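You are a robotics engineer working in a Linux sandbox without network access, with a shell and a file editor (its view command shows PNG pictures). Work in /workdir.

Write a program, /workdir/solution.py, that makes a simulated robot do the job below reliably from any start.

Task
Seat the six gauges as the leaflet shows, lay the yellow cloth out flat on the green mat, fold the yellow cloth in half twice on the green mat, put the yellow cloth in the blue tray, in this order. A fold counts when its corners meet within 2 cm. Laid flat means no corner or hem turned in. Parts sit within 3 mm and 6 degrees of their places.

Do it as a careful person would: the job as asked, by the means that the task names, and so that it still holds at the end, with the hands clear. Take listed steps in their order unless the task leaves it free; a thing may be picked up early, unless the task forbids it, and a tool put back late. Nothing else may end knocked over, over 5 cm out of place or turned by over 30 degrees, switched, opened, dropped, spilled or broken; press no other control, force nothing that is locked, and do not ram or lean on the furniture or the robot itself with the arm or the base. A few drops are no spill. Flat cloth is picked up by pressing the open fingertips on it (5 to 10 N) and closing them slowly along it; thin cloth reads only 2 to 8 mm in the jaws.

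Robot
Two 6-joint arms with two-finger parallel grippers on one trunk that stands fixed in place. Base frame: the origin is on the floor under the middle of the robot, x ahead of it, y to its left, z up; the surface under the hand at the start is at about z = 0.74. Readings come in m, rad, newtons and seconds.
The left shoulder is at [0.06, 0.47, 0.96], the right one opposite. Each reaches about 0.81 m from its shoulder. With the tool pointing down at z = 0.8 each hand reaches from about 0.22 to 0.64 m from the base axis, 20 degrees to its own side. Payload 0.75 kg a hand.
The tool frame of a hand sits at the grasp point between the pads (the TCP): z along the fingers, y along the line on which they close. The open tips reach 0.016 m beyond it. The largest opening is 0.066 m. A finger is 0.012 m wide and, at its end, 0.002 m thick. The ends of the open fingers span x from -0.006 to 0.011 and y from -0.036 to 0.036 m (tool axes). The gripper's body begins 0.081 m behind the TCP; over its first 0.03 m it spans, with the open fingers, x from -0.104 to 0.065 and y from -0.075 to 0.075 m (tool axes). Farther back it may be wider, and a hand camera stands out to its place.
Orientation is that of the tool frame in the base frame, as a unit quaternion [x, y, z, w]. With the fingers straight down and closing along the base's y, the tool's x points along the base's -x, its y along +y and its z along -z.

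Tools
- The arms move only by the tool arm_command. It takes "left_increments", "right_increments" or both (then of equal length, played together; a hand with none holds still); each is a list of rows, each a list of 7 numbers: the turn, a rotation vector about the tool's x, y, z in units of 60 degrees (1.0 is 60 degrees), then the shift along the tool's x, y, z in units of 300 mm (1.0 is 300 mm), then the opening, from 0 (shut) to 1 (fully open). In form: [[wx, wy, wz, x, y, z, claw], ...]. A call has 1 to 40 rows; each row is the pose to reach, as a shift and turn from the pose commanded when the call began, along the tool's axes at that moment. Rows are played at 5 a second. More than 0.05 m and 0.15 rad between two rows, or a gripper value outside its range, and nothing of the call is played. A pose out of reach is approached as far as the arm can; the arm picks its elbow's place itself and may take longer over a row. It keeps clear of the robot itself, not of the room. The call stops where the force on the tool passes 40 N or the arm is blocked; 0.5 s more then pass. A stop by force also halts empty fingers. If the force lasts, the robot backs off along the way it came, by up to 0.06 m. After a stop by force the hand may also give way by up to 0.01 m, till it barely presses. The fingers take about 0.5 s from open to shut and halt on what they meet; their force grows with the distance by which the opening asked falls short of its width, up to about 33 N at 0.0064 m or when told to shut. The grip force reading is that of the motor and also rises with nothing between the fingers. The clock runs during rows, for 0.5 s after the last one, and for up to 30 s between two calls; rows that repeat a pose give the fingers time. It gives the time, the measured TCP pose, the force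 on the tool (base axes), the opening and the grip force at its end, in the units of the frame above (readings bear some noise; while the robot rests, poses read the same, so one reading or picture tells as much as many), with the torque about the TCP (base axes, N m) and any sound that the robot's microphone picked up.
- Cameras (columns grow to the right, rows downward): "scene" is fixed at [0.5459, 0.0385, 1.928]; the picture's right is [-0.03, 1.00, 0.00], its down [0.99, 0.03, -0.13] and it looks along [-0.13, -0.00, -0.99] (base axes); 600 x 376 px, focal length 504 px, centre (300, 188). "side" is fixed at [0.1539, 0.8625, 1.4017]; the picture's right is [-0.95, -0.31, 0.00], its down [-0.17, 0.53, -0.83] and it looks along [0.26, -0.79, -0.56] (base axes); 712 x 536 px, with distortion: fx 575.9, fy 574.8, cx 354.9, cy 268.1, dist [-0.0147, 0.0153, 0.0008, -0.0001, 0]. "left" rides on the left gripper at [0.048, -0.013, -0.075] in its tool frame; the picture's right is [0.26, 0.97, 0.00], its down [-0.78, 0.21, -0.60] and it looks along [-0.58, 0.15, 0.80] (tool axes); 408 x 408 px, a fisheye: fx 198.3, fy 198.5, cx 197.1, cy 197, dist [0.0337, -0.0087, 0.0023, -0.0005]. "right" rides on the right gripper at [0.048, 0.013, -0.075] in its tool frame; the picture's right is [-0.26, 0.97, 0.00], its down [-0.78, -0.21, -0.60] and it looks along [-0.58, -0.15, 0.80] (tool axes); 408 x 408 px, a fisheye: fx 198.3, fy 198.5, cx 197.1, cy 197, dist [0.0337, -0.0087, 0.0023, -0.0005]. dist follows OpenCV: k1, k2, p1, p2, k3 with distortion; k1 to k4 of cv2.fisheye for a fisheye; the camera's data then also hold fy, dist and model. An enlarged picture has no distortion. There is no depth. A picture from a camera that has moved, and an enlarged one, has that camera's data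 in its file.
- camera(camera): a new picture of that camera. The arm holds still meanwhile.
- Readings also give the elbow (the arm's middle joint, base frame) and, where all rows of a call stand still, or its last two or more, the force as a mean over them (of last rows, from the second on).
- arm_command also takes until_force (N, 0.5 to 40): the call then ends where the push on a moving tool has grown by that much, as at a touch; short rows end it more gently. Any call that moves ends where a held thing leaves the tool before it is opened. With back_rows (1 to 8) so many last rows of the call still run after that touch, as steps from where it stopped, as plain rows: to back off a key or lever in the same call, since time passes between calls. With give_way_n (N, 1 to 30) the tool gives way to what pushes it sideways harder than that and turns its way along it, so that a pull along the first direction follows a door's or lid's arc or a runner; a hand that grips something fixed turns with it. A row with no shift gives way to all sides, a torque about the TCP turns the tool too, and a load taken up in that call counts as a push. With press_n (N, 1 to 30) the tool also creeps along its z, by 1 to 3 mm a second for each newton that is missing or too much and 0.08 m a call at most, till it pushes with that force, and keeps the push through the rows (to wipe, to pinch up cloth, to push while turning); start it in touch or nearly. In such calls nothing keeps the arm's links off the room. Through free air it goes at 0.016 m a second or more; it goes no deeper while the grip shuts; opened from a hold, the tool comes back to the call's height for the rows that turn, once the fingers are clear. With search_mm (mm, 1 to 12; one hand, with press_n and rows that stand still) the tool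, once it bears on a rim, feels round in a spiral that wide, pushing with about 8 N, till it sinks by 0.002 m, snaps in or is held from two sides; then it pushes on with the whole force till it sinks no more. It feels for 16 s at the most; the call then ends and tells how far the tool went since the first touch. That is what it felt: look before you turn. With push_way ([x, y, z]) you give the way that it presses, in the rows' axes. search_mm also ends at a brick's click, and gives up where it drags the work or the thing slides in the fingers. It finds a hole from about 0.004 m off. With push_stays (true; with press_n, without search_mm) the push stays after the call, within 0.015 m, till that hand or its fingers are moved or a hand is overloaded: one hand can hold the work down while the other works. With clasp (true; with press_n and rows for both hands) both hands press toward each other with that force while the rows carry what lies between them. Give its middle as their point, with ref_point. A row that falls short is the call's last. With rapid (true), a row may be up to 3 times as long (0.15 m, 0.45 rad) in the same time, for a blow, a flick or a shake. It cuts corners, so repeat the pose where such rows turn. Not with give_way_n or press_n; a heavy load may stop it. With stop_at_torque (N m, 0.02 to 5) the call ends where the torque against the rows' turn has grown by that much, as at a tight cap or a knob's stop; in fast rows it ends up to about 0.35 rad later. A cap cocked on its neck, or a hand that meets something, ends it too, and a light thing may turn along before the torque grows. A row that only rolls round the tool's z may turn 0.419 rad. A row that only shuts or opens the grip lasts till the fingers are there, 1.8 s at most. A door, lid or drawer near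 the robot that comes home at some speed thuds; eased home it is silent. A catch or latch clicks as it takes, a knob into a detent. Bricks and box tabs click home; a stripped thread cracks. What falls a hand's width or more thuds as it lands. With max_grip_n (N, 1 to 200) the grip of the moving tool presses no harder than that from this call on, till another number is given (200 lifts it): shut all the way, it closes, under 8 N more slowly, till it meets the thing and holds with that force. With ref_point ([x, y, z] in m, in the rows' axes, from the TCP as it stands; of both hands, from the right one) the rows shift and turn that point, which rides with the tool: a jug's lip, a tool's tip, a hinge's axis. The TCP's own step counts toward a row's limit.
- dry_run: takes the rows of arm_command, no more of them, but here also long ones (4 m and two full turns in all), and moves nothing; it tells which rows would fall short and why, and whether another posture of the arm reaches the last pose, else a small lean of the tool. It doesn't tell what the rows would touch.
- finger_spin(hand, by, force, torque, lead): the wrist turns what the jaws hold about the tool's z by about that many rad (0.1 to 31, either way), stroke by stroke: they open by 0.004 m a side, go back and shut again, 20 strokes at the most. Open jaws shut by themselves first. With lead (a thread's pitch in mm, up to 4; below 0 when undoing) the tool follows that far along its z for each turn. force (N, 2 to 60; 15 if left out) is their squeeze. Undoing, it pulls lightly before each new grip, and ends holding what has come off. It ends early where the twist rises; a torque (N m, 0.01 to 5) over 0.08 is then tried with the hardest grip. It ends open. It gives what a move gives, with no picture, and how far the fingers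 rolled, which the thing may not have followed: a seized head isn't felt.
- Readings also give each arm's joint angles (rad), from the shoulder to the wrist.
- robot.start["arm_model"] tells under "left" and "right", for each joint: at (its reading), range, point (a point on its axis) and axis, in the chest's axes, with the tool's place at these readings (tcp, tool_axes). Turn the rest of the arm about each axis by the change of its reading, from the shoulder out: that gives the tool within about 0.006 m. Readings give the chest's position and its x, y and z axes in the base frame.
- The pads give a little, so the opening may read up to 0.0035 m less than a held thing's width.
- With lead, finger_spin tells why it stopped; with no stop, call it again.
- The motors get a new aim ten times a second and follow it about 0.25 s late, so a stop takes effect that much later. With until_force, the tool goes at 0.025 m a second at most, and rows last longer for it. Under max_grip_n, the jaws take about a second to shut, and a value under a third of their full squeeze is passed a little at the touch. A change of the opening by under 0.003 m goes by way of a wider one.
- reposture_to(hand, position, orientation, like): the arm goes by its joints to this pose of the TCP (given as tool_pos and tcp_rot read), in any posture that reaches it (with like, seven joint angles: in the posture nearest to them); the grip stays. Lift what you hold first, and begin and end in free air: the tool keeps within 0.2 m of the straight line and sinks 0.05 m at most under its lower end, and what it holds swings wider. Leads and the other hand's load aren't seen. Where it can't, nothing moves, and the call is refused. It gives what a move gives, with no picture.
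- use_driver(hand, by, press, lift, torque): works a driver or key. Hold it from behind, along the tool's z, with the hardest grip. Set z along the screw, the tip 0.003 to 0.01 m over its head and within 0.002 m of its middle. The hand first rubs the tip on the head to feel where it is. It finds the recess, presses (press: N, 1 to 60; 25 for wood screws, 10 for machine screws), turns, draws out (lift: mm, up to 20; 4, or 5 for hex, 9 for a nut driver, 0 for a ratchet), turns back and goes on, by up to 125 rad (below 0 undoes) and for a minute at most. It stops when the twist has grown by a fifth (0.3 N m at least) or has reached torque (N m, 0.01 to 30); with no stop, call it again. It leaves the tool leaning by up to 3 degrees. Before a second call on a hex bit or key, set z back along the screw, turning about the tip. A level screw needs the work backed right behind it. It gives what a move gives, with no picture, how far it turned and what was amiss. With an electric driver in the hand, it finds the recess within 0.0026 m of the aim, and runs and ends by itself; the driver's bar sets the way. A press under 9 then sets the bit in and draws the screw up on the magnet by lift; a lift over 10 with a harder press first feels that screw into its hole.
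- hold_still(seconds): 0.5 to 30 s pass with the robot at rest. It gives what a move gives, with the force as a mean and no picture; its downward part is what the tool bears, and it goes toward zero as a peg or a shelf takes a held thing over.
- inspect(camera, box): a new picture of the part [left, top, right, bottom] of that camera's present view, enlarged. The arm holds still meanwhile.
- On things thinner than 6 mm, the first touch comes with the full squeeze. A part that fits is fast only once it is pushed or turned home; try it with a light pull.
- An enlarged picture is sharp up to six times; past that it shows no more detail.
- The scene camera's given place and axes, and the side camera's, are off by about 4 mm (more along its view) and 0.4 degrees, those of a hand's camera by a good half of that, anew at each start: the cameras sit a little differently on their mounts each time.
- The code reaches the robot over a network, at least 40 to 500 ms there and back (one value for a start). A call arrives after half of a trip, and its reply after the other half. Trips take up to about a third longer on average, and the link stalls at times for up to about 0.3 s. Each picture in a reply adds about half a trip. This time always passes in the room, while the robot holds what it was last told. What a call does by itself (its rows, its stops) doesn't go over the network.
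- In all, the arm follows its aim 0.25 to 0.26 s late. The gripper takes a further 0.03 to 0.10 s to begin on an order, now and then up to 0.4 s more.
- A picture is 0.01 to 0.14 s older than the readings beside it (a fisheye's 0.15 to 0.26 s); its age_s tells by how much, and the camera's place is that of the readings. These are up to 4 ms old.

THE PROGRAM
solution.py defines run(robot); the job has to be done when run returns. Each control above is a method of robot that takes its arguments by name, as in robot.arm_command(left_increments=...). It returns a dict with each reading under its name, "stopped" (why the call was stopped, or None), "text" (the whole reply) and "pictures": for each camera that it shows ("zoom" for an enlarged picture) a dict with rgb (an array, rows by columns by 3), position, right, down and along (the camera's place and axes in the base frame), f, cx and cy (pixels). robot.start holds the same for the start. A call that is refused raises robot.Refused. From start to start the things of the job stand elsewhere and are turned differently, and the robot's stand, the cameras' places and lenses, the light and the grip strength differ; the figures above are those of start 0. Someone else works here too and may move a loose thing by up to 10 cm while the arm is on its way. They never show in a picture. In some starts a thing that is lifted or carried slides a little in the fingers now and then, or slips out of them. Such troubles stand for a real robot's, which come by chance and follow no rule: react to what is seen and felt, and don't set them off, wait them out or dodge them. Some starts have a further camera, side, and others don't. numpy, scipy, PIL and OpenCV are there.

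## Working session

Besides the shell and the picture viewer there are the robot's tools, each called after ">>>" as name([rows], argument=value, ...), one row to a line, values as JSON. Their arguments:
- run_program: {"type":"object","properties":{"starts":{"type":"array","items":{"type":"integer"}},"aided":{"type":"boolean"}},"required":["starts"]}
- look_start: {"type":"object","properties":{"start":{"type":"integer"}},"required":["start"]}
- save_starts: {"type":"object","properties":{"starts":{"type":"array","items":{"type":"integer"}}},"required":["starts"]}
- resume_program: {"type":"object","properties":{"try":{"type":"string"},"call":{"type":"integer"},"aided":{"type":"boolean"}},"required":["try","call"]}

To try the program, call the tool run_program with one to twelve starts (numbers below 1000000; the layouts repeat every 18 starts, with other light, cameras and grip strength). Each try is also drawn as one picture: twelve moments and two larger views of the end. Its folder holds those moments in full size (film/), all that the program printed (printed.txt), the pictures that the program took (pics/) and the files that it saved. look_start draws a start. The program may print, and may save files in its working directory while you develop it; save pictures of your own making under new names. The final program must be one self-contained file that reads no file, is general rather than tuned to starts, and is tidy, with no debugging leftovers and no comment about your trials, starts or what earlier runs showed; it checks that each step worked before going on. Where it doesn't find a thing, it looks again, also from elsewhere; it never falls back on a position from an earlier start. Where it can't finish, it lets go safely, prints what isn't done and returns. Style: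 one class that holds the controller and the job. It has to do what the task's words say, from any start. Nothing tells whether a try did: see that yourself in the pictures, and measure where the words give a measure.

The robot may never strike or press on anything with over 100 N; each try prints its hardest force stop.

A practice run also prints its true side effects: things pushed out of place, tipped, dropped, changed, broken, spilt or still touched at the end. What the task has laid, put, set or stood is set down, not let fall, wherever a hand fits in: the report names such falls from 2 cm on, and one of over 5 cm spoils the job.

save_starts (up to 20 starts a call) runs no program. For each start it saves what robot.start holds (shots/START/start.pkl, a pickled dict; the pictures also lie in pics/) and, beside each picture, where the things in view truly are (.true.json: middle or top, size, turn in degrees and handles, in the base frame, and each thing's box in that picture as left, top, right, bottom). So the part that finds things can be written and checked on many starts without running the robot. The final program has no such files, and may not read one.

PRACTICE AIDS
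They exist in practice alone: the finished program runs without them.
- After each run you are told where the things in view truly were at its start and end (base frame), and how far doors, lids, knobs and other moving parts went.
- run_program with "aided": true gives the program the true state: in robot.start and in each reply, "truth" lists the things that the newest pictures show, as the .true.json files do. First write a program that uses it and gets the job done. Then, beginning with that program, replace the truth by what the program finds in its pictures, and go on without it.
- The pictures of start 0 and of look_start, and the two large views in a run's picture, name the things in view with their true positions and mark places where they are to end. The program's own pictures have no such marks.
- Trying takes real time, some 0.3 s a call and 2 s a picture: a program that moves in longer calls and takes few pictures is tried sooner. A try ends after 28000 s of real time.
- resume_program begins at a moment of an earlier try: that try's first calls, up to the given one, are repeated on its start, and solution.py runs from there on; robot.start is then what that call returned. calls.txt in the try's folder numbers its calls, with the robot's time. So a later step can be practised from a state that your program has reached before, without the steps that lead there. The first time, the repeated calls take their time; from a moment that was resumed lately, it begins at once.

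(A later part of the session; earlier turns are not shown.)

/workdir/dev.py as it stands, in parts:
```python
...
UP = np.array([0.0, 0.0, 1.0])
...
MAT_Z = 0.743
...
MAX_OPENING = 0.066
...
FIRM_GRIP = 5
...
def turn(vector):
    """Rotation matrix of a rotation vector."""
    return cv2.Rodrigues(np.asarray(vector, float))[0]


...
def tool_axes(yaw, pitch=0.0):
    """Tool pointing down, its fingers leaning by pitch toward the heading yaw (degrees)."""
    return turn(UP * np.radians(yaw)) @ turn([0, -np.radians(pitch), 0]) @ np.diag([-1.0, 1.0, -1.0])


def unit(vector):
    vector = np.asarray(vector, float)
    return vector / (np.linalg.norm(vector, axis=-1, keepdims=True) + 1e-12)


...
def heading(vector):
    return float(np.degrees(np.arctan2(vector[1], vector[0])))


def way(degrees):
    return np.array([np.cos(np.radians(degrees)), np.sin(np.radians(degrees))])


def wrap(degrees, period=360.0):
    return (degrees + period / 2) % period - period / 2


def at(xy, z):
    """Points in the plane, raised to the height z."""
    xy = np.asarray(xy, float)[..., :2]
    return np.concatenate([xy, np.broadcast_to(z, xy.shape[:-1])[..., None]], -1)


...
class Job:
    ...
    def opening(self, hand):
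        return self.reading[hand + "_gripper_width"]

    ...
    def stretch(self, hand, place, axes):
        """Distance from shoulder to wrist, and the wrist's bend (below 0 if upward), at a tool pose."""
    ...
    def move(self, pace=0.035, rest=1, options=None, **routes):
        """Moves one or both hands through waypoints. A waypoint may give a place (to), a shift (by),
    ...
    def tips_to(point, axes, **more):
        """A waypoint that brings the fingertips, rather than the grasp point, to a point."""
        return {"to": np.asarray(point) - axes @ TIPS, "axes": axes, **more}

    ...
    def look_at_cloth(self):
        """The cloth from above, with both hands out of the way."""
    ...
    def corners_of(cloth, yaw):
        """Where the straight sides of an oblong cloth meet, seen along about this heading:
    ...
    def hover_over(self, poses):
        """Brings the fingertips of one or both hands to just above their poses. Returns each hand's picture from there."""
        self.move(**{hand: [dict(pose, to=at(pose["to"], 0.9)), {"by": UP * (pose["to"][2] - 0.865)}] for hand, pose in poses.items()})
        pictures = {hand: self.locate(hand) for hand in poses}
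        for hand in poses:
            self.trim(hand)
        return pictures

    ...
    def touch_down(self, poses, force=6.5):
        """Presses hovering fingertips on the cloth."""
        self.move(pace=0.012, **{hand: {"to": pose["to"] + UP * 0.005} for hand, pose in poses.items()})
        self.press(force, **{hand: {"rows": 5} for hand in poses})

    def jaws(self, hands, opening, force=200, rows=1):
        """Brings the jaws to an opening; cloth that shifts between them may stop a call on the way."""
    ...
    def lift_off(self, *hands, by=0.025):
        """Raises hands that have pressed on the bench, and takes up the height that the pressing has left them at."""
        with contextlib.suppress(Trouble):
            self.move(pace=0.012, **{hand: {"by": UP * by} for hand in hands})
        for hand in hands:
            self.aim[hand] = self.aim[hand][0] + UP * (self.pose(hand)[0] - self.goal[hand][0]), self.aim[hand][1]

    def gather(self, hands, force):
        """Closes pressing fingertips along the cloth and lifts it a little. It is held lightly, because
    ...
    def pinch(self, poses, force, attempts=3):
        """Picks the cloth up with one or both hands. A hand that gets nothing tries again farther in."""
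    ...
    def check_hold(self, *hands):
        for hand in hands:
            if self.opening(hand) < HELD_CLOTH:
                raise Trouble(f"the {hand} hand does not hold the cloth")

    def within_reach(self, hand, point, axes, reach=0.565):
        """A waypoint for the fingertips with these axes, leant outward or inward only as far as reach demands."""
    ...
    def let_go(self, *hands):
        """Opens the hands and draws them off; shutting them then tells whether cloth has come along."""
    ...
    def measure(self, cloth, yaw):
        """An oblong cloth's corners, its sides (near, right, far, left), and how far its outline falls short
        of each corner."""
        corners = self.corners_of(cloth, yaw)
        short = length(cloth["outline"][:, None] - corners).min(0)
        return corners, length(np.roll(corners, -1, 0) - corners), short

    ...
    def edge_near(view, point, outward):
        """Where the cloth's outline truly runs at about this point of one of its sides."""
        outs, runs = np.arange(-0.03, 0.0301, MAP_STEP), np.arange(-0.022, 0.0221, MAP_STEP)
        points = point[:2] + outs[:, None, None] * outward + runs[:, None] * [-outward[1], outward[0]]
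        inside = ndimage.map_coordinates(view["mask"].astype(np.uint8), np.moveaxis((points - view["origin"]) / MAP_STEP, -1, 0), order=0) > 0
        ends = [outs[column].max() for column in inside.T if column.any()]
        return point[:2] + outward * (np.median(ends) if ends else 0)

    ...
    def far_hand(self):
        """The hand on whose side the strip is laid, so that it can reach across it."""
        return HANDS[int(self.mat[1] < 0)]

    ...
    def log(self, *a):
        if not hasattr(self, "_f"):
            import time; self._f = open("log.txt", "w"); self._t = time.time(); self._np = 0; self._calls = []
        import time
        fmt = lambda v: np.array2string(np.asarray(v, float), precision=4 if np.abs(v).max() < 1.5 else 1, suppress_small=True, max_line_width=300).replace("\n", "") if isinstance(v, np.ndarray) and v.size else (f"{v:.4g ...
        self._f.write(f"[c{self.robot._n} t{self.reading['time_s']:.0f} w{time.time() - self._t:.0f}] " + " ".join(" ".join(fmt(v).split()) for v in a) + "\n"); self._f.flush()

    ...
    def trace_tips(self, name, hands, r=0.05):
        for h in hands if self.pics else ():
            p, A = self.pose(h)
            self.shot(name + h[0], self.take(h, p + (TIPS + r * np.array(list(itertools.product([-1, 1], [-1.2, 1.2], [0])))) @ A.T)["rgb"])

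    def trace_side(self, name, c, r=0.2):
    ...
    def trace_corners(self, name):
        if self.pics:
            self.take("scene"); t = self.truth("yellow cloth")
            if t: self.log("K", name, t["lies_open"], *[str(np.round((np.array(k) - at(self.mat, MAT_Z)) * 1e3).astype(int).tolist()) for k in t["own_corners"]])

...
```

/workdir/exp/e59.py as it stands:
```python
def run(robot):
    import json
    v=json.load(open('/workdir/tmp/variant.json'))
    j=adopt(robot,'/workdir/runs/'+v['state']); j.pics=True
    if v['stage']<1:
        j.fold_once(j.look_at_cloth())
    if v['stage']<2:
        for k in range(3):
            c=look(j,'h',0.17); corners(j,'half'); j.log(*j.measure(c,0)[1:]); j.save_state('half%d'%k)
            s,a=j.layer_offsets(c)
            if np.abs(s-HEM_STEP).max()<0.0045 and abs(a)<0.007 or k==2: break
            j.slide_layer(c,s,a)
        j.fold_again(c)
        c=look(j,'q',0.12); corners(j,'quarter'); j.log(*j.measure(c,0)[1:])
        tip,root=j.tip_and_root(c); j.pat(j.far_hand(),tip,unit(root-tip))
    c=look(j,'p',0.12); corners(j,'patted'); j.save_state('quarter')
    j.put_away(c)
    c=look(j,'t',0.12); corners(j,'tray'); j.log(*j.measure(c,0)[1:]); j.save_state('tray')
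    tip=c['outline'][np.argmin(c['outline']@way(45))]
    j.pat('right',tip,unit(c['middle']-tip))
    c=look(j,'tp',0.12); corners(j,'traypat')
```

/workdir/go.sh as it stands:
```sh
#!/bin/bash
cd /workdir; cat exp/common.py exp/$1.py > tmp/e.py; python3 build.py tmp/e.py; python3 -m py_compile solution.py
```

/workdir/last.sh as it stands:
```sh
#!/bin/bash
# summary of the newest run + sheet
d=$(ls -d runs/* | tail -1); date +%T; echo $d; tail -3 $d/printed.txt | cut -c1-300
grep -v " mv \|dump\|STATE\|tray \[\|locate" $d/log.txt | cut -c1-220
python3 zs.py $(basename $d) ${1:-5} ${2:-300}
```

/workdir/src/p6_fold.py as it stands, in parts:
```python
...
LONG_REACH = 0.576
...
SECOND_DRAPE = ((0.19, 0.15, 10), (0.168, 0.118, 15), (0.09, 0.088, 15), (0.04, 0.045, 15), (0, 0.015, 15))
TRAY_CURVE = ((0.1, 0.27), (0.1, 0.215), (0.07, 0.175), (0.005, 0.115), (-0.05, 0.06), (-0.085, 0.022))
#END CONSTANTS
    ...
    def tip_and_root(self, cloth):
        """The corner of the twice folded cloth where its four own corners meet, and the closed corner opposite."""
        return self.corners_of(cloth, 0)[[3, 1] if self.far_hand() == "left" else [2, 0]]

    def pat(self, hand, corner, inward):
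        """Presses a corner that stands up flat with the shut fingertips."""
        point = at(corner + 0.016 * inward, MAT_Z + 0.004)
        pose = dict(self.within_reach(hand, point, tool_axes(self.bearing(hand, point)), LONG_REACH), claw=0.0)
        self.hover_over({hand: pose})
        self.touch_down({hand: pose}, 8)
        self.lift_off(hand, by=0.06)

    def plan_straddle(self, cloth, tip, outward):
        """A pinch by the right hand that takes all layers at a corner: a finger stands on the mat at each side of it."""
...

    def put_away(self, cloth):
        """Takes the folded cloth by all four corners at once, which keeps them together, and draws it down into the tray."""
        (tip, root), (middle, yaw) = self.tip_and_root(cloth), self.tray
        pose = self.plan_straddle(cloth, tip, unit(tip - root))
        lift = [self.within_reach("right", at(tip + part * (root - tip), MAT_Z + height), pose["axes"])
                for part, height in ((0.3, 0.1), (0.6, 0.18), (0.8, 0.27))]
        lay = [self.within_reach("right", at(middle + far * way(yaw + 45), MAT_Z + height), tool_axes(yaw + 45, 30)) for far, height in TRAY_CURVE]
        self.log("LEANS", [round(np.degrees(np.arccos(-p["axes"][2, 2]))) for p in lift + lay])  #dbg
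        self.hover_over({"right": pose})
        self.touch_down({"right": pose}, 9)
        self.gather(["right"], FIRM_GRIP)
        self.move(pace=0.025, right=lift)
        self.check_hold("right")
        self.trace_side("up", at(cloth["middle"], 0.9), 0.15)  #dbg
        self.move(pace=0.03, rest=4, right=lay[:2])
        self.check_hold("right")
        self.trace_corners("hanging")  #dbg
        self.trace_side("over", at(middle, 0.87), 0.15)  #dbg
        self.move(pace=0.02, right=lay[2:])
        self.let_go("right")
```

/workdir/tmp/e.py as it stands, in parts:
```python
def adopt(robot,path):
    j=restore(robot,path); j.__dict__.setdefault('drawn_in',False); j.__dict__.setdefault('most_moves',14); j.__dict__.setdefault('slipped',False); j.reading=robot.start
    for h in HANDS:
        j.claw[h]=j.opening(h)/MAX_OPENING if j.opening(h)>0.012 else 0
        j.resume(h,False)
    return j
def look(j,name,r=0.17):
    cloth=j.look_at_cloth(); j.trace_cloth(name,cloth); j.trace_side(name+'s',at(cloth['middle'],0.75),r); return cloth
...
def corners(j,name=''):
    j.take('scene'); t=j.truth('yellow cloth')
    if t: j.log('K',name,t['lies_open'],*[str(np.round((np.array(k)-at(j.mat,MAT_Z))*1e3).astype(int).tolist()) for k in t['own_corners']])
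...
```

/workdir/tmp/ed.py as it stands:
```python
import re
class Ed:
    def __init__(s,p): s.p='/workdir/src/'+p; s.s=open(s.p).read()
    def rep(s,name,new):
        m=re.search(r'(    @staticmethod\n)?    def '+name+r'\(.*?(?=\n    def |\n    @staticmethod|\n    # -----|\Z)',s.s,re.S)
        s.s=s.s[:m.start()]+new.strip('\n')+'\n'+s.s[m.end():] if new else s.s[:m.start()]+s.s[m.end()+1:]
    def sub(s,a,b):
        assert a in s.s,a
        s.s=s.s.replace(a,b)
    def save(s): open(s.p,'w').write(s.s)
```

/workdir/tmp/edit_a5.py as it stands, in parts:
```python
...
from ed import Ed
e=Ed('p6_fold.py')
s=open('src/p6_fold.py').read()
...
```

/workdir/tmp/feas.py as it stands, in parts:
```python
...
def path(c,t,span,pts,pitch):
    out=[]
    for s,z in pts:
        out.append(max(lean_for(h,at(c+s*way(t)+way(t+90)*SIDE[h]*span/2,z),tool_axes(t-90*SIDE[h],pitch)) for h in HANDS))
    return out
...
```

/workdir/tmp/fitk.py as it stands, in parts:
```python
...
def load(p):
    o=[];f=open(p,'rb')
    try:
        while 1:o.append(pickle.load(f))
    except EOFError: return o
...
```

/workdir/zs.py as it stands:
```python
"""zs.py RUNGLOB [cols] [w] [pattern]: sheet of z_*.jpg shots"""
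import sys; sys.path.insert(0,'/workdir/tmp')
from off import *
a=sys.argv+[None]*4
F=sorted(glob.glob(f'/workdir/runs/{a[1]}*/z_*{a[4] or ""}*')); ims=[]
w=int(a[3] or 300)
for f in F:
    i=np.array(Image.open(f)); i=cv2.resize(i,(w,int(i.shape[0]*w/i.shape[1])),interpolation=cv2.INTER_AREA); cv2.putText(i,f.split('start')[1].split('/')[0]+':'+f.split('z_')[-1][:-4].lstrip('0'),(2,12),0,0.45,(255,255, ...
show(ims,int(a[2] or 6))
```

```bash
cd /workdir; ./last.sh 7 270 | grep -v " stripe "
```

```text
10:01:55
runs/126_start55
  File "solution.py", line 1425, in within_reach
    raise Trouble(f"the {hand} hand cannot reach {np.round(point, 2)}")
<run_path>.Trouble: the right hand cannot reach [ 0.56 -0.41  0.75]
[c2 t605 w0] CLOTH h area 0.4933 rect [155.4 300.4] 0 mid [-0.1054 0.0406]
[c2 t605 w0] TRUE 0.51 0.76 gaps [ 5. 293. 291. 291. 289. 9.] z [17. 14. 2. 3.]
[c4 t605 w2] K half 0.51 [-45, -109, 17] [-48, -107, 14] [-30, 183, 2] [-39, 182, 3]
[c4 t605 w2] [0.2932 0.1484 0.2971 0.1488] [0.0006 0.0019 0.0136 0.0039]
[c4 t605 w2] OFFSETS [6. 7. 8. 4.] [7.3 5.3] 9.021e-14
[c14 t621 w23] CLOTH h area 0.494 rect [154.6 301.4] 0 mid [-0.1056 0.041 ]
[c14 t621 w23] TRUE 0.51 0.759 gaps [ 5. 292. 291. 290. 289. 14.] z [16. 13. 2. 3.]
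[c16 t621 w24] K half 0.51 [-47, -108, 16] [-50, -106, 13] [-30, 183, 2] [-44, 183, 3]
[c16 t621 w24] [0.2933 0.1483 0.298 0.1493] [0.002 0.0014 0.0146 0.0045]
[c16 t621 w24] OFFSETS [11. 11. 12. 8.] [12.1 8.9] 9.021e-14
[c16 t621 w24] GAP 0.02889 20 44
[c19 t626 w28] hem depth 6
[c19 t626 w28] recentre left [ 0.0026 -1.5 ]
[c19 t626 w28] recentre right [ 0. -6.5]
[c26 t638 w53] PINCH l2.3mm/12N
[c32 t648 w81] PINCH r2.6mm/12N
[c34 t648 w83] K pinched 0.43 [-40, -90, 16] [-40, -88, 14] [-12, 155, 2] [-29, 156, 3]
[c36 t654 w98] K hanging 0.1 [53, -36, 5] [48, -39, 10] [11, -9, 1] [7, -31, 1]
[c44 t671 w121] CLOTH q area 0.2464 rect [151.2 154. ] -8 mid [-0.0994 -0.0457]
[c44 t671 w121] TRUE 0.26 0.773 gaps [12. 25. 21. 28. 17. 20.] z [21. 16. 1. 1.]
[c46 t671 w122] K quarter 0.26 [-22, -1, 21] [-31, -7, 16] [-19, 13, 1] [-23, -7, 1]
[c46 t671 w122] [0.1449 0.1473 0.1533 0.1506] [0.0082 0.0114 0.0011 0.0058]
[c54 t685 w136] CLOTH p area 0.247 rect [151.2 154.2] -8 mid [-0.0997 -0.0457]
[c54 t685 w136] TRUE 0.26 0.773 gaps [14. 22. 19. 28. 16. 20.] z [19. 14. 2. 1.]
[c56 t685 w137] K patted 0.26 [-22, 0, 19] [-32, -9, 14] [-19, 13, 2] [-23, -7, 1]
[c56 t685 w137] STRADDLE 0 21 24
[c56 t685 w137] LEANS [21, 21, 21, 50, 45, 35, 30, 30, 30]
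[c65 t703 w163] PINCH r3.0mm/6N
[c70 t711 w185] K hanging 0.11 [193, -272, 235] [194, -271, 217] [201, -263, 219] [196, -268, 207]
[c79 t731 w215] CLOTH t area 0.1677 rect [136.8 150. ] 3 mid [ 0.0971 -0.3747]
[c79 t731 w215] TRUE 0.21 0.793 gaps [26. 28. 60. 10. 35. 38.] z [50. 41. 50. 19.]
[c81 t731 w216] K tray 0.21 [30, -447, 50] [42, -426, 41] [41, -421, 50] [52, -401, 19]
[c81 t731 w216] [0.1533 0.1413 0.0878 0.1356] [0.0146 0.0037 0.0162 0.0036]
```

View /workdir/tmp/sheet.png

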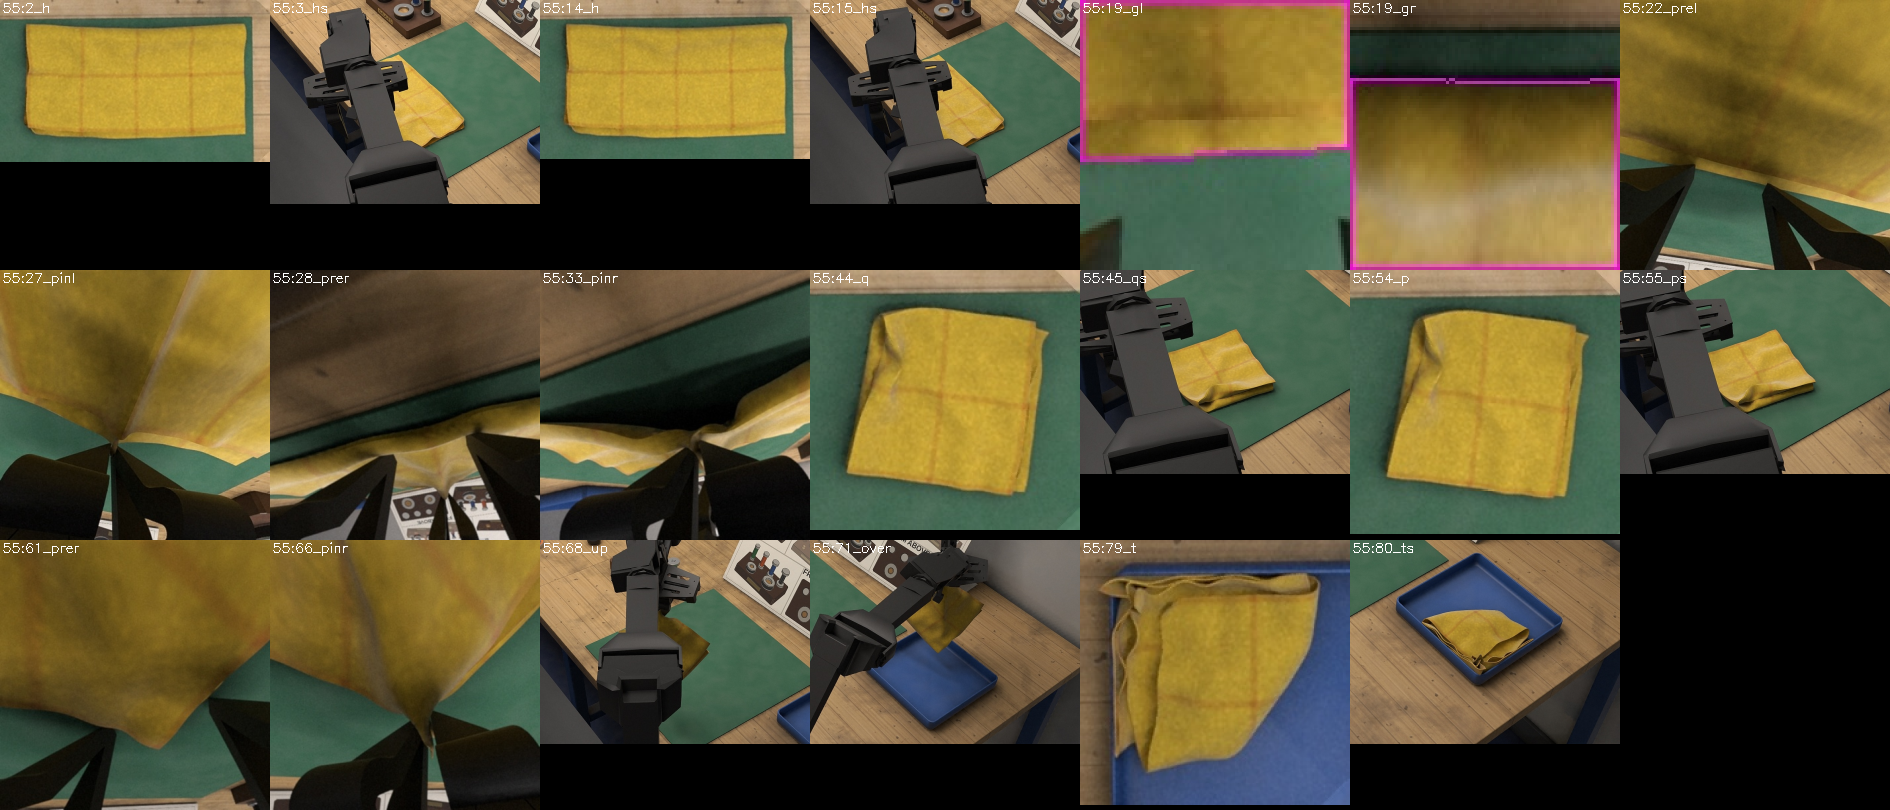

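```bash
cd /workdir; cat > tmp/edit1.py <<'EOF'
import sys,re; sys.path.insert(0,'tmp')
from ed import Ed
e=Ed('p6_fold.py')
e.sub("TRAY_CURVE = ((0.1, 0.27), (0.1, 0.215), (0.07, 0.175), (0.005, 0.115), (-0.05, 0.06), (-0.085, 0.022))","TRAY_CURVE = ((-0.14, 0.08), (-0.05, 0.085), (0.03, 0.075), (0.07, 0.045), (0.088, 0.018))")
e.rep('put_away','''    def put_away(self, cloth):
        """Takes all layers at the corner that faces the tray, and draws the folded cloth over the rim without letting it hang."""
        (back, corner), (middle, yaw) = self.corners_of(cloth, 0)[[0, 2]], self.tray
        pose = self.plan_straddle(cloth, corner, unit(corner - back))
        route = [self.within_reach("right", at(corner - 0.03 * unit(corner - back), MAT_Z + 0.06), pose["axes"], LONG_REACH)]
        route += [self.within_reach("right", at(middle + far * way(yaw - 45), MAT_Z + height), tool_axes(yaw - 45), LONG_REACH)
                  for far, height in TRAY_CURVE]
        self.log("LEANS", [round(np.degrees(np.arccos(-p["axes"][2, 2]))) for p in route])  #dbg
        self.hover_over({"right": pose})
        self.touch_down({"right": pose}, 9)
        self.gather(["right"], FIRM_GRIP)
        self.move(pace=0.012, right=route[:2])
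        self.check_hold("right")
        self.trace_corners("dragged")  #dbg
        self.trace_side("over", at(middle + 0.12 * way(135), 0.78), 0.15)  #dbg
        self.move(pace=0.012, right=route[2:4])
        self.trace_corners("dragged")  #dbg
        self.trace_side("over", at(middle, 0.78), 0.15)  #dbg
        self.move(pace=0.012, right=route[4:])
        self.let_go("right")
''')
e.save()
EOF
python3 tmp/edit1.py; sed -i '/tip=c\[.outline/,$d' exp/e59.py; echo '{"state":"126_start55/state_quarter.pkl","stage":2}' > tmp/variant.json; ./go.sh e59; sed -n '400,401p' runs/126_start55/calls.txt
```

```text
400 686.1 s camera
401 690.5 s arm_command
```

>>> resume_program(try="126_start55", call=400, aided=true)

```text
start 55: the program ran to its end; ended at 727 s after 29 calls; force stops 0; side effects: none; picture: runs/127_start55/film.png
truly, at the start (base frame, m): green plug gauge middle [0.341, 0.231, 0.778], turned -74.0 degrees; orange plug gauge middle [0.33, 0.326, 0.778], turned -102.0 degrees; blue plug gauge middle [0.43, 0.564, 0.778], turned 67.0 degrees; black plug gauge middle [0.47, 0.445, 0.778], turned -1.0 degrees; small ring gauge middle [0.372, 0.417, 0.748], turned -155.0 degrees; large ring gauge middle [0.526, 0.507, 0.75], turned 5.0 degrees; yellow cloth middle [0.414, -0.378, 0.759], its own corners [[0.354, -0.329, 0.765], [0.393, -0.428, 0.742], [0.354, -0.422, 0.741], [0.449, -0.274, 0.741]], 19% lying open; green mat top [0.511, 0.02, 0.743], turned 90.0 degrees; cloth tray top [0.636, -0.315, 0.744], turned -90.0 degrees; gauge stand middle [0.586, 0.355, 0.762], turned -90.0 degrees; blue tray middle [0.636, -0.315, 0.755], turned -90.0 degrees
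truly, at the end (base frame, m): green plug gauge middle [0.614, 0.43, 0.792], turned 6.0 degrees; orange plug gauge middle [0.615, 0.382, 0.792], turned -141.0 degrees; blue plug gauge middle [0.616, 0.331, 0.792], turned 80.0 degrees; black plug gauge middle [0.617, 0.279, 0.792], turned -47.0 degrees; small ring gauge middle [0.56, 0.4, 0.778], turned -152.0 degrees; large ring gauge middle [0.561, 0.308, 0.78], turned -27.0 degrees; yellow cloth middle [0.637, -0.327, 0.753], its own corners [[0.7, -0.26, 0.754], [0.691, -0.274, 0.754], [0.694, -0.244, 0.745], [0.663, -0.273, 0.745]], 24% lying open; green mat top [0.511, 0.02, 0.743], turned 90.0 degrees; cloth tray top [0.636, -0.315, 0.744], turned -90.0 degrees
```

```bash
cd /workdir; ./last.sh 7 270 | grep -v " stripe "
```

```text
10:07:52
runs/127_start55
[c2 t686 w1] CLOTH p area 0.247 rect [151.1 154.2] -8 mid [-0.0998 -0.0458]
[c2 t686 w1] TRUE 0.26 0.773 gaps [14. 22. 19. 28. 16. 20.] z [19. 14. 2. 1.]
[c4 t686 w2] K patted 0.26 [-22, 0, 19] [-32, -9, 14] [-19, 13, 2] [-23, -7, 1]
[c4 t686 w2] STRADDLE 0 0 28
[c4 t686 w2] LEANS [0, 0, 2, 11, 17, 19]
[c12 t703 w26] PINCH r5.9mm/5N
[c15 t707 w38] K dragged 0.17 [58, -176, 18] [48, -178, 30] [57, -168, 1] [34, -197, 7]
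[c18 t712 w54] K dragged 0.17 [162, -288, 11] [153, -292, 20] [159, -273, 2] [143, -296, 2]
[c27 t726 w78] CLOTH t area 0.2197 rect [144.5 152.6] 7 mid [ 0.1294 -0.3418]
[c27 t726 w78] TRUE 0.24 0.787 gaps [17. 19. 40. 31. 29. 42.] z [11. 11. 2. 2.]
[c29 t726 w79] K tray 0.24 [192, -285, 11] [183, -299, 11] [186, -269, 2] [155, -298, 2]
[c29 t726 w79] [0.1529 0.1216 0.1403 0.1495] [0.0104 0.0052 0.0094 0.0133]
```

View /workdir/tmp/sheet.png

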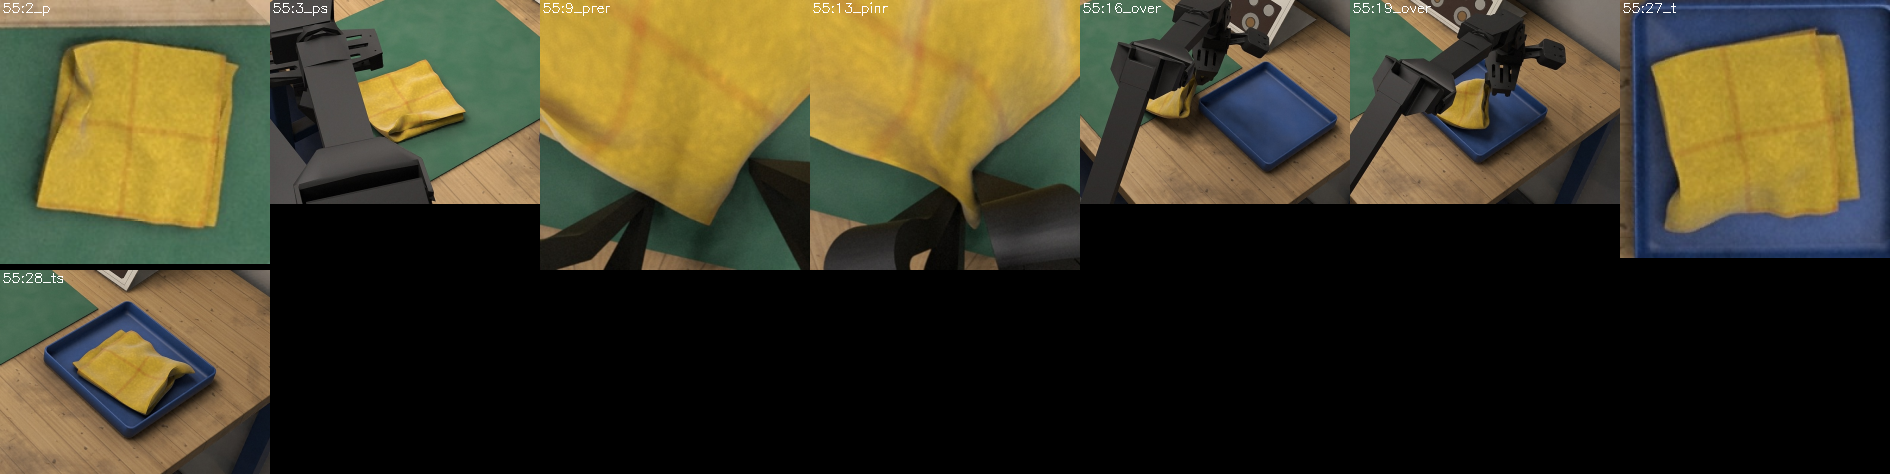

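```bash
cd /workdir; cat > exp/e60.py <<'EOF'
def run(robot):
    import json
    v=json.load(open('/workdir/tmp/variant.json'))
    j=adopt(robot,'/workdir/runs/'+v['state']); j.pics=True
    c=j.look_at_cloth(); k=j.corners_of(c,0); corners(j,'q')
    m3,C=(k[0],k[1]) if j.far_hand()=='left' else (k[1],k[0])
    along=unit(k[0]-k[1]); inward=np.array([along[1],-along[0]]); middle,yaw=j.tray
    point=j.edge_near(c,m3+v['part']*(C-m3),-inward)+v['depth']*inward
    pose=j.within_reach('right',at(point,MAT_Z),tool_axes(heading(along)),LONG_REACH)
    W=lambda p,h,y:j.within_reach('right',at(p,MAT_Z+h),tool_axes(y),LONG_REACH)
    y0=heading(along); T=lambda s:middle+s*way(yaw+90)
    if v['mode']=='hang':
        a=[W(point+0.03*inward,0.08,y0),W(point+0.09*inward,0.165,y0),W((point+0.09*inward+T(0.2))/2,0.165,y0/2),W(T(0.17),0.16,yaw)]
        b=[W(T(s),h,yaw) for s,h in ((0.12,0.145),(0.05,0.115),(-0.02,0.07),(-0.068,0.018))]
    j.log('leans',[round(np.degrees(np.arccos(-p['axes'][2,2]))) for p in [pose]+a+b])
    j.pinch({'right':dict(pose,claw=v['claw'])},v['force'],attempts=1)
    j.move(pace=0.018,rest=3,right=a); j.check_hold('right'); j.trace_side('over',at(T(0.17),0.82),0.15); j.trace_corners('hanging')
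    j.move(pace=0.015,right=b); j.trace_corners('down'); j.let_go('right')
    c=look(j,'t',0.12); corners(j,'tray'); j.log(*j.measure(c,0)[1:])
EOF
echo '{"state":"124_start55/state_quarter.pkl","mode":"hang","part":0.4,"depth":0.02,"claw":0.9,"force":10}' > tmp/variant.json; ./go.sh e60
```

```text
(no output)
```

>>> resume_program(try="124_start55", call=389, aided=true)

```text
start 55: the program ran to its end; ended at 707 s after 27 calls; force stops 0; side effects: none; picture: runs/128_start55/film.png
truly, at the start (base frame, m): green plug gauge middle [0.341, 0.231, 0.778], turned -74.0 degrees; orange plug gauge middle [0.33, 0.326, 0.778], turned -102.0 degrees; blue plug gauge middle [0.43, 0.564, 0.778], turned 67.0 degrees; black plug gauge middle [0.47, 0.445, 0.778], turned -1.0 degrees; small ring gauge middle [0.372, 0.417, 0.748], turned -155.0 degrees; large ring gauge middle [0.526, 0.507, 0.75], turned 5.0 degrees; yellow cloth middle [0.414, -0.378, 0.759], its own corners [[0.354, -0.329, 0.765], [0.393, -0.428, 0.742], [0.354, -0.422, 0.741], [0.449, -0.274, 0.741]], 19% lying open; green mat top [0.511, 0.02, 0.743], turned 90.0 degrees; cloth tray top [0.636, -0.315, 0.744], turned -90.0 degrees; gauge stand middle [0.586, 0.355, 0.762], turned -90.0 degrees; blue tray middle [0.636, -0.315, 0.755], turned -90.0 degrees
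truly, at the end (base frame, m): green plug gauge middle [0.614, 0.43, 0.792], turned 6.0 degrees; orange plug gauge middle [0.615, 0.382, 0.792], turned -141.0 degrees; blue plug gauge middle [0.616, 0.331, 0.792], turned 80.0 degrees; black plug gauge middle [0.617, 0.279, 0.792], turned -47.0 degrees; small ring gauge middle [0.56, 0.4, 0.778], turned -152.0 degrees; large ring gauge middle [0.561, 0.308, 0.78], turned -27.0 degrees; yellow cloth middle [0.617, -0.329, 0.751], its own corners [[0.7, -0.304, 0.745], [0.675, -0.283, 0.745], [0.687, -0.247, 0.745], [0.677, -0.244, 0.747]], 27% lying open; green mat top [0.511, 0.02, 0.743], turned 90.0 degrees; cloth tray top [0.636, -0.315, 0.744], turned -90.0 degrees
```

```bash
cd /workdir; ./last.sh 7 270 | grep -v " stripe "
```

```text
10:11:29
runs/128_start55
[c3 t666 w1] K q 0.26 [-17, 77, 20] [-22, 77, 17] [-15, 86, 2] [-19, 75, 1]
[c3 t666 w1] leans [15, 20, 31, 29, 29, 22, 13, 6, 3]
[c12 t683 w36] PINCH r3.3mm/11N
[c16 t690 w57] K hanging 0.08 [195, -198, 74] [186, -193, 57] [202, -156, 32] [180, -127, 31]
[c18 t696 w76] K down 0.24 [192, -334, 2] [167, -312, 2] [180, -276, 2] [171, -273, 4]
[c25 t706 w92] CLOTH t area 0.2429 rect [151.7 162.9] -1 mid [ 0.1136 -0.3418]
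[c25 t706 w92] TRUE 0.27 0.785 gaps [33. 58. 64. 38. 39. 11.] z [2. 2. 2. 4.]
[c27 t706 w93] K tray 0.27 [192, -329, 2] [167, -308, 2] [179, -272, 2] [169, -269, 4]
[c27 t706 w93] [0.1383 0.1493 0.1662 0.1389] [0.0026 0.0091 0.0105 0.0057]
```

View /workdir/tmp/sheet.png

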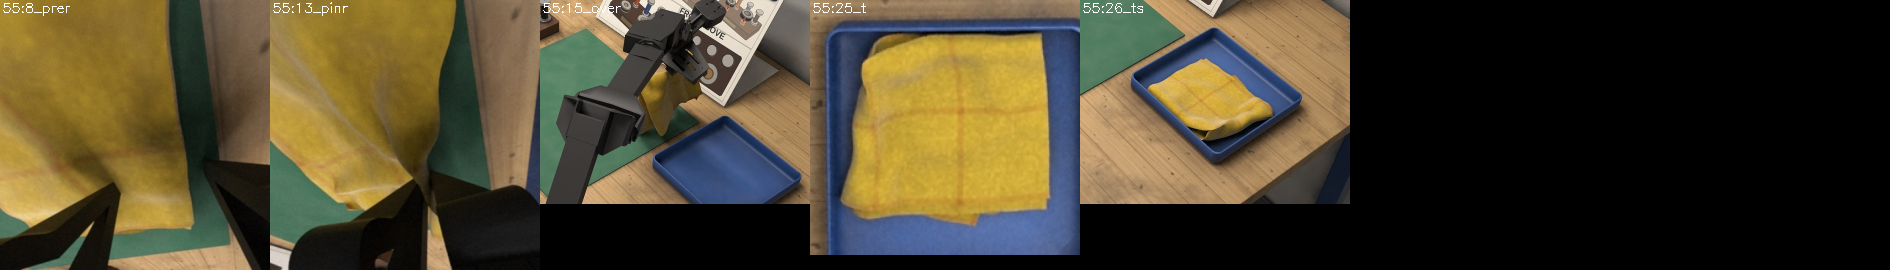

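```bash
cd /workdir; cat > exp/e61.py <<'EOF'
def run(robot):
    import json
    v=json.load(open('/workdir/tmp/variant.json'))
    j=adopt(robot,'/workdir/runs/'+v['state']); j.pics=True
    c=j.look_at_cloth(); k=j.corners_of(c,0); corners(j,'q')
    m3,C=(k[0],k[1]) if j.far_hand()=='left' else (k[1],k[0])
    along=unit(k[0]-k[1]); inward=np.array([along[1],-along[0]]); middle,yaw=j.tray
    w0=v['depth']+0.012
    pin=j.edge_near(c,m3+v['part']*(C-m3),-inward)+v['depth']*inward
    y0=heading(along); T=lambda s:middle+s*way(yaw+90)
    for pitch in range(0,46,2):
        axes=turn(at(along,0)*np.radians(-v['roll']))@tool_axes(y0,pitch)
        pose=j.tips_to(at(pin-w0/2*inward,MAT_Z+0.003),axes,claw=w0/MAX_OPENING)
        if j.stretch('right',pose['to'],axes)[0]<0.57: break
    j.log('outer tip z rel',(axes[:,1]*np.sign(axes[:2,1]@-inward))[2],pitch)
    W=lambda p,h,y,t=0:j.within_reach('right',at(p,MAT_Z+h),turn([np.radians(t),0,0])@tool_axes(y),LONG_REACH)
    a=[W(pin+0.025*inward,0.07,y0),W(pin+0.07*inward,0.145,y0),W((pin+0.07*inward+T(0.2))/2,0.15,y0/2),W(T(0.17),0.14,yaw)]
    b=[W(T(s),h,yaw,t) for s,h,t in ((0.12,0.125,5),(0.06,0.1,15),(0.0,0.06,25),(-0.075+v['depth'],0.018,35))]
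    j.log('leans',[round(np.degrees(np.arccos(-p['axes'][2,2]))) for p in [pose]+a+b])
    N={'right':pose}; j.hover_over(N); j.touch_down(N,v['press']); j.trace_tips('pre',N)
    end=0.009
    j.move(pace=0.002,rest=2,options={'max_grip_n':200},right={'by':at((w0-end)/2*inward,0),'claw':end/MAX_OPENING}); j.trace_tips('s1',N); j.trace_corners('curled')
    j.jaws(N,0,v['force']); j.lift_off('right'); j.log('PINCH',j.opening('right')*1e3); j.trace_tips('pin',N)
    j.move(pace=0.018,rest=3,right=a); j.check_hold('right'); j.trace_side('over',at(T(0.17),0.82),0.15); j.trace_corners('hanging')
    j.move(pace=0.015,right=b); j.trace_corners('down'); j.let_go('right')
    c=look(j,'t',0.12); corners(j,'tray'); j.log(*j.measure(c,0)[1:])
EOF
echo '{"state":"124_start55/state_quarter.pkl","part":0.45,"depth":0.035,"roll":4,"press":8,"force":10}' > tmp/variant.json; ./go.sh e61
```

```text
(no output)
```

>>> resume_program(try="124_start55", call=389, aided=true)

```text
start 55: the program ran to its end; ended at 705 s after 28 calls; force stops 0; side effects: none; picture: runs/129_start55/film.png
truly, at the start (base frame, m): green plug gauge middle [0.341, 0.231, 0.778], turned -74.0 degrees; orange plug gauge middle [0.33, 0.326, 0.778], turned -102.0 degrees; blue plug gauge middle [0.43, 0.564, 0.778], turned 67.0 degrees; black plug gauge middle [0.47, 0.445, 0.778], turned -1.0 degrees; small ring gauge middle [0.372, 0.417, 0.748], turned -155.0 degrees; large ring gauge middle [0.526, 0.507, 0.75], turned 5.0 degrees; yellow cloth middle [0.414, -0.378, 0.759], its own corners [[0.354, -0.329, 0.765], [0.393, -0.428, 0.742], [0.354, -0.422, 0.741], [0.449, -0.274, 0.741]], 19% lying open; green mat top [0.511, 0.02, 0.743], turned 90.0 degrees; cloth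 tray top [0.636, -0.315, 0.744], turned -90.0 degrees; gauge stand middle [0.586, 0.355, 0.762], turned -90.0 degrees; blue tray middle [0.636, -0.315, 0.755], turned -90.0 degrees
truly, at the end (base frame, m): green plug gauge middle [0.614, 0.43, 0.792], turned 6.0 degrees; orange plug gauge middle [0.615, 0.382, 0.792], turned -141.0 degrees; blue plug gauge middle [0.616, 0.331, 0.792], turned 80.0 degrees; black plug gauge middle [0.617, 0.279, 0.792], turned -47.0 degrees; small ring gauge middle [0.56, 0.4, 0.778], turned -152.0 degrees; large ring gauge middle [0.561, 0.308, 0.78], turned -27.0 degrees; yellow cloth middle [0.608, -0.258, 0.759], its own corners [[0.711, -0.254, 0.745], [0.587, -0.142, 0.744], [0.592, -0.137, 0.744], [0.693, -0.229, 0.764]], 34% lying open; green mat top [0.511, 0.02, 0.743], turned 90.0 degrees; cloth tray top [0.636, -0.316, 0.744], turned -90.0 degrees
```

```bash
cd /workdir; ./last.sh 7 270 | grep -v " stripe "
```

```text
10:15:22
runs/129_start55
[c3 t666 w2] K q 0.26 [-17, 77, 20] [-22, 77, 17] [-15, 86, 2] [-19, 75, 1]
[c3 t666 w2] outer tip z rel -0.06976 14
[c3 t666 w2] leans [15, 19, 27, 27, 28, 22, 20, 26, 35]
[c11 t678 w40] K curled 0.24 [-22, 81, 20] [-21, 77, 18] [-15, 86, 2] [-19, 75, 1]
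[c13 t682 w53] PINCH 9.2
[c17 t688 w80] K hanging 0.2 [162, -201, 18] [48, -31, 1] [49, -26, 1] [160, -111, 1]
[c19 t693 w95] K down 0.33 [200, -278, 2] [78, -166, 1] [83, -160, 1] [185, -255, 24]
[c26 t704 w116] CLOTH t area 0.303 rect [159.4 233.6] -42 mid [ 0.11 -0.2806]
[c26 t704 w116] TRUE 0.34 0.785 gaps [167. 167. 36. 7. 139. 138.] z [ 2. 1. 1. 21.]
[c28 t704 w117] K tray 0.34 [203, -279, 2] [79, -167, 1] [84, -162, 1] [185, -254, 21]
[c28 t704 w117] [0.109 0.2746 0.1996 0.1731] [0.0029 0.0181 0.0725 0.0057]
```

View /workdir/tmp/sheet.png

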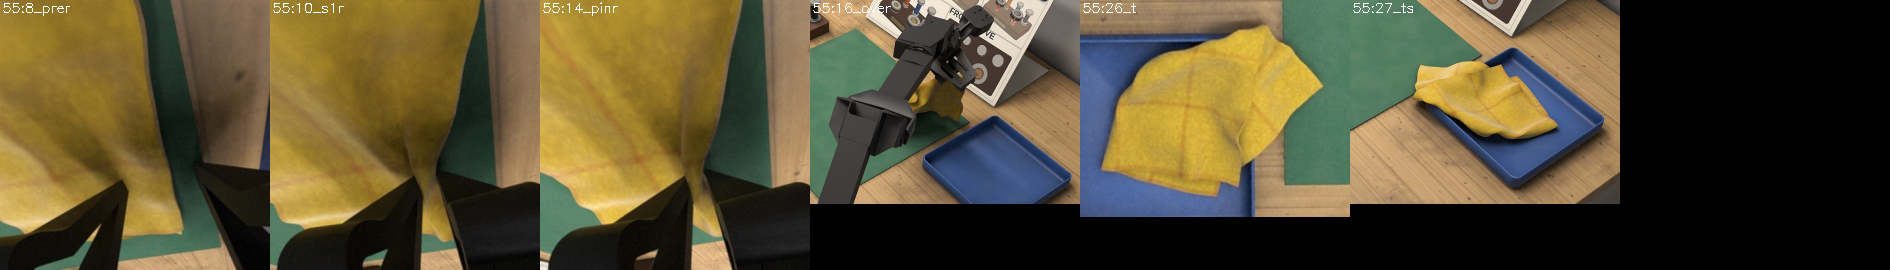

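```bash
cd /workdir; grep " mv " runs/129_start55/log.txt | sed -n '4,12p' | cut -c1-170; grep " mv " runs/127_start55/log.txt | sed -n '5,12p' | cut -c1-170; python3 - <<'EOF'
import cv2,glob,numpy as np
fs=sorted(glob.glob('/workdir/runs/129_start55/z_*'))[:4]+sorted(glob.glob('/workdir/runs/127_start55/z_*over*'))
ims=[cv2.imread(f) for f in fs]; ims=[cv2.resize(i,(int(i.shape[1]*400/i.shape[0]),400)) for i in ims]
cv2.imwrite('/workdir/tmp/sheet2.png',np.hstack(ims[1:]))
EOF
```

```text
[c9 t678 w37] mv 12 r:[0.359,0.082,0.764] e[-7.3,8.4,-3.0] F[-17,-22,9] w10.2 g10.4 {'max_grip_n': 200}
[c12 t680 w47] mv 3 r:[0.36,0.082,0.764] e[-7.0,8.5,-3.0] F[-17,-20,8] w9.9 g10.5 {'max_grip_n': 10}
[c13 t682 w53] mv 4 r:[0.366,0.076,0.781] e[-0.2,2.2,-10.6] F[11,18,-7] w9.2 g9.1
[c15 t688 w77] mv 28 r:[0.629,-0.139,0.89] e[-0.6,3.3,-7.8] F[-26,-14,-3] w9.9 g9.8
[c18 t693 w94] mv 20 r:[0.633,-0.353,0.763] e[-3.4,4.8,-10.9] F[-30,1,6] w9.9 g9.7
[c20 t695 w100] mv 3 r:[0.633,-0.352,0.764] e[-2.9,5.6,-10.4] F[-25,1,5] w15.8 g0.1 {'max_grip_n': 200}
[c21 t697 w106] mv 5 r:[0.632,-0.344,0.769] e[-4.0,3.4,-12.6] F[32,-3,-7] w32.3 g0.1
[c22 t699 w111] mv 6 r:[0.633,-0.355,0.836] e[-2.7,2.7,-15.0] F[-3,1,-9] w32.3 g0.1
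[c23 t700 w112] mv 3 r:[0.634,-0.355,0.837] e[-2.4,2.2,-13.5] F[6,1,-8] w0.0 g17.3 {'max_grip_n': 200}
[c11 t701 w23] mv 3 r:[0.452,-0.085,0.761] e[-3.4,2.2,-3.3] F[-5,-5,19] w6.9 g15.5 {'max_grip_n': 5}
[c12 t703 w26] mv 4 r:[0.452,-0.087,0.772] e[-3.6,0.8,-16.7] F[-4,-2,-8] w5.9 g5.0
[c14 t707 w37] mv 17 r:[0.535,-0.21,0.839] e[-1.7,1.1,-0.0] F[-15,-7,0] w5.9 g4.4
[c17 t712 w53] mv 16 r:[0.653,-0.33,0.831] e[-1.6,2.5,-2.5] F[-19,-4,3] w5.9 g4.8
[c20 t715 w64] mv 9 r:[0.69,-0.369,0.771] e[-3.3,4.3,-5.4] F[-24,-3,4] w5.9 g4.6
[c21 t716 w68] mv 3 r:[0.691,-0.369,0.771] e[-1.8,4.2,-5.1] F[-8,-1,4] w15.8 g0.0 {'max_grip_n': 200}
[c22 t718 w71] mv 5 r:[0.694,-0.366,0.773] e[-3.0,3.4,-4.9] F[-30,-5,3] w32.7 g0.1
[c23 t720 w74] mv 6 r:[0.689,-0.366,0.842] e[-2.7,3.6,-6.8] F[-5,0,-9] w32.7 g0.0
```

View /workdir/tmp/sheet2.png

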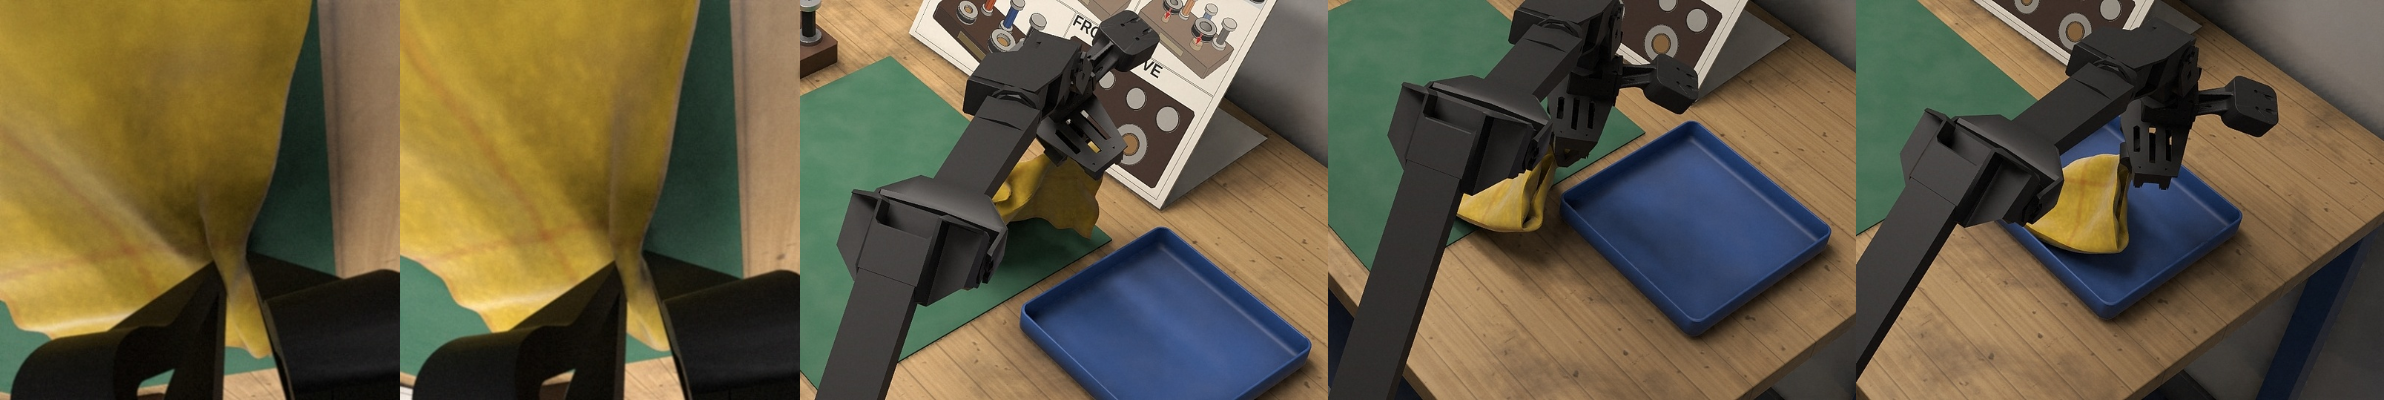

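```bash
cd /workdir; cat > tmp/edit1.py <<'EOF'
import sys,re; sys.path.insert(0,'tmp')
from ed import Ed
e=Ed('p6_fold.py')
e.sub("TRAY_CURVE = ((-0.14, 0.08), (-0.05, 0.085), (0.03, 0.075), (0.07, 0.045), (0.088, 0.018))","TRAY_CURVE = ((-0.14, 0.07), (-0.05, 0.075), (0.02, 0.065), (0.055, 0.035), (0.07, 0.006))")
e.rep('put_away','''    def put_away(self, cloth):
        """Takes the folded cloth by all four corners at once, which keeps them together, and draws it over the tray's rim.
        It is not let hang, for then its creases would roll."""
        (tip, root), (middle, yaw) = self.tip_and_root(cloth), self.tray
        pose = self.plan_straddle(cloth, tip, unit(tip - root))
        start, entry = tip + 0.03 * unit(root - tip), middle + TRAY_CURVE[0][0] * way(yaw - 45)
        swing = wrap(yaw - 45 - heading(pose["axes"][:, 1]) + 90)
        route = [self.within_reach("right", at(start + part * (entry - start), MAT_Z + height), turn(UP * np.radians(swing * turned)) @ pose["axes"], LONG_REACH)
                 for part, height, turned in ((0, 0.04, 0), (0.3, 0.06, 0.5), (0.7, 0.07, 1))]
        route += [self.within_reach("right", at(middle + far * way(yaw - 45), MAT_Z + height), tool_axes(yaw - 45), LONG_REACH)
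                  for far, height in TRAY_CURVE]
        self.log("LEANS", swing, [round(np.degrees(np.arccos(-p["axes"][2, 2]))) for p in route])  #dbg
        self.hover_over({"right": pose})
        self.touch_down({"right": pose}, 9)
        self.gather(["right"], FIRM_GRIP)
        self.trace_corners("clamped")  #dbg
        self.move(pace=0.012, right=route[:4])
        self.check_hold("right")
        self.trace_corners("dragged")  #dbg
        self.trace_side("over", at(middle + 0.15 * way(135), 0.78), 0.15)  #dbg
        self.move(pace=0.012, right=route[4:])
        self.trace_corners("down")  #dbg
        self.let_go("right")
''')
e.save()
EOF
python3 tmp/edit1.py; cat >> exp/e59.py <<'EOF'
    for _ in range(2):
        tip=c['outline'][np.argmax(c['outline']@way(-45))]
        j.pat('right',tip,unit(c['middle']-tip))
        c=look(j,'tp',0.12); corners(j,'traypat')
EOF
echo '{"state":"126_start55/state_quarter.pkl","stage":2}' > tmp/variant.json; ./go.sh e59
```

```text
(no output)
```

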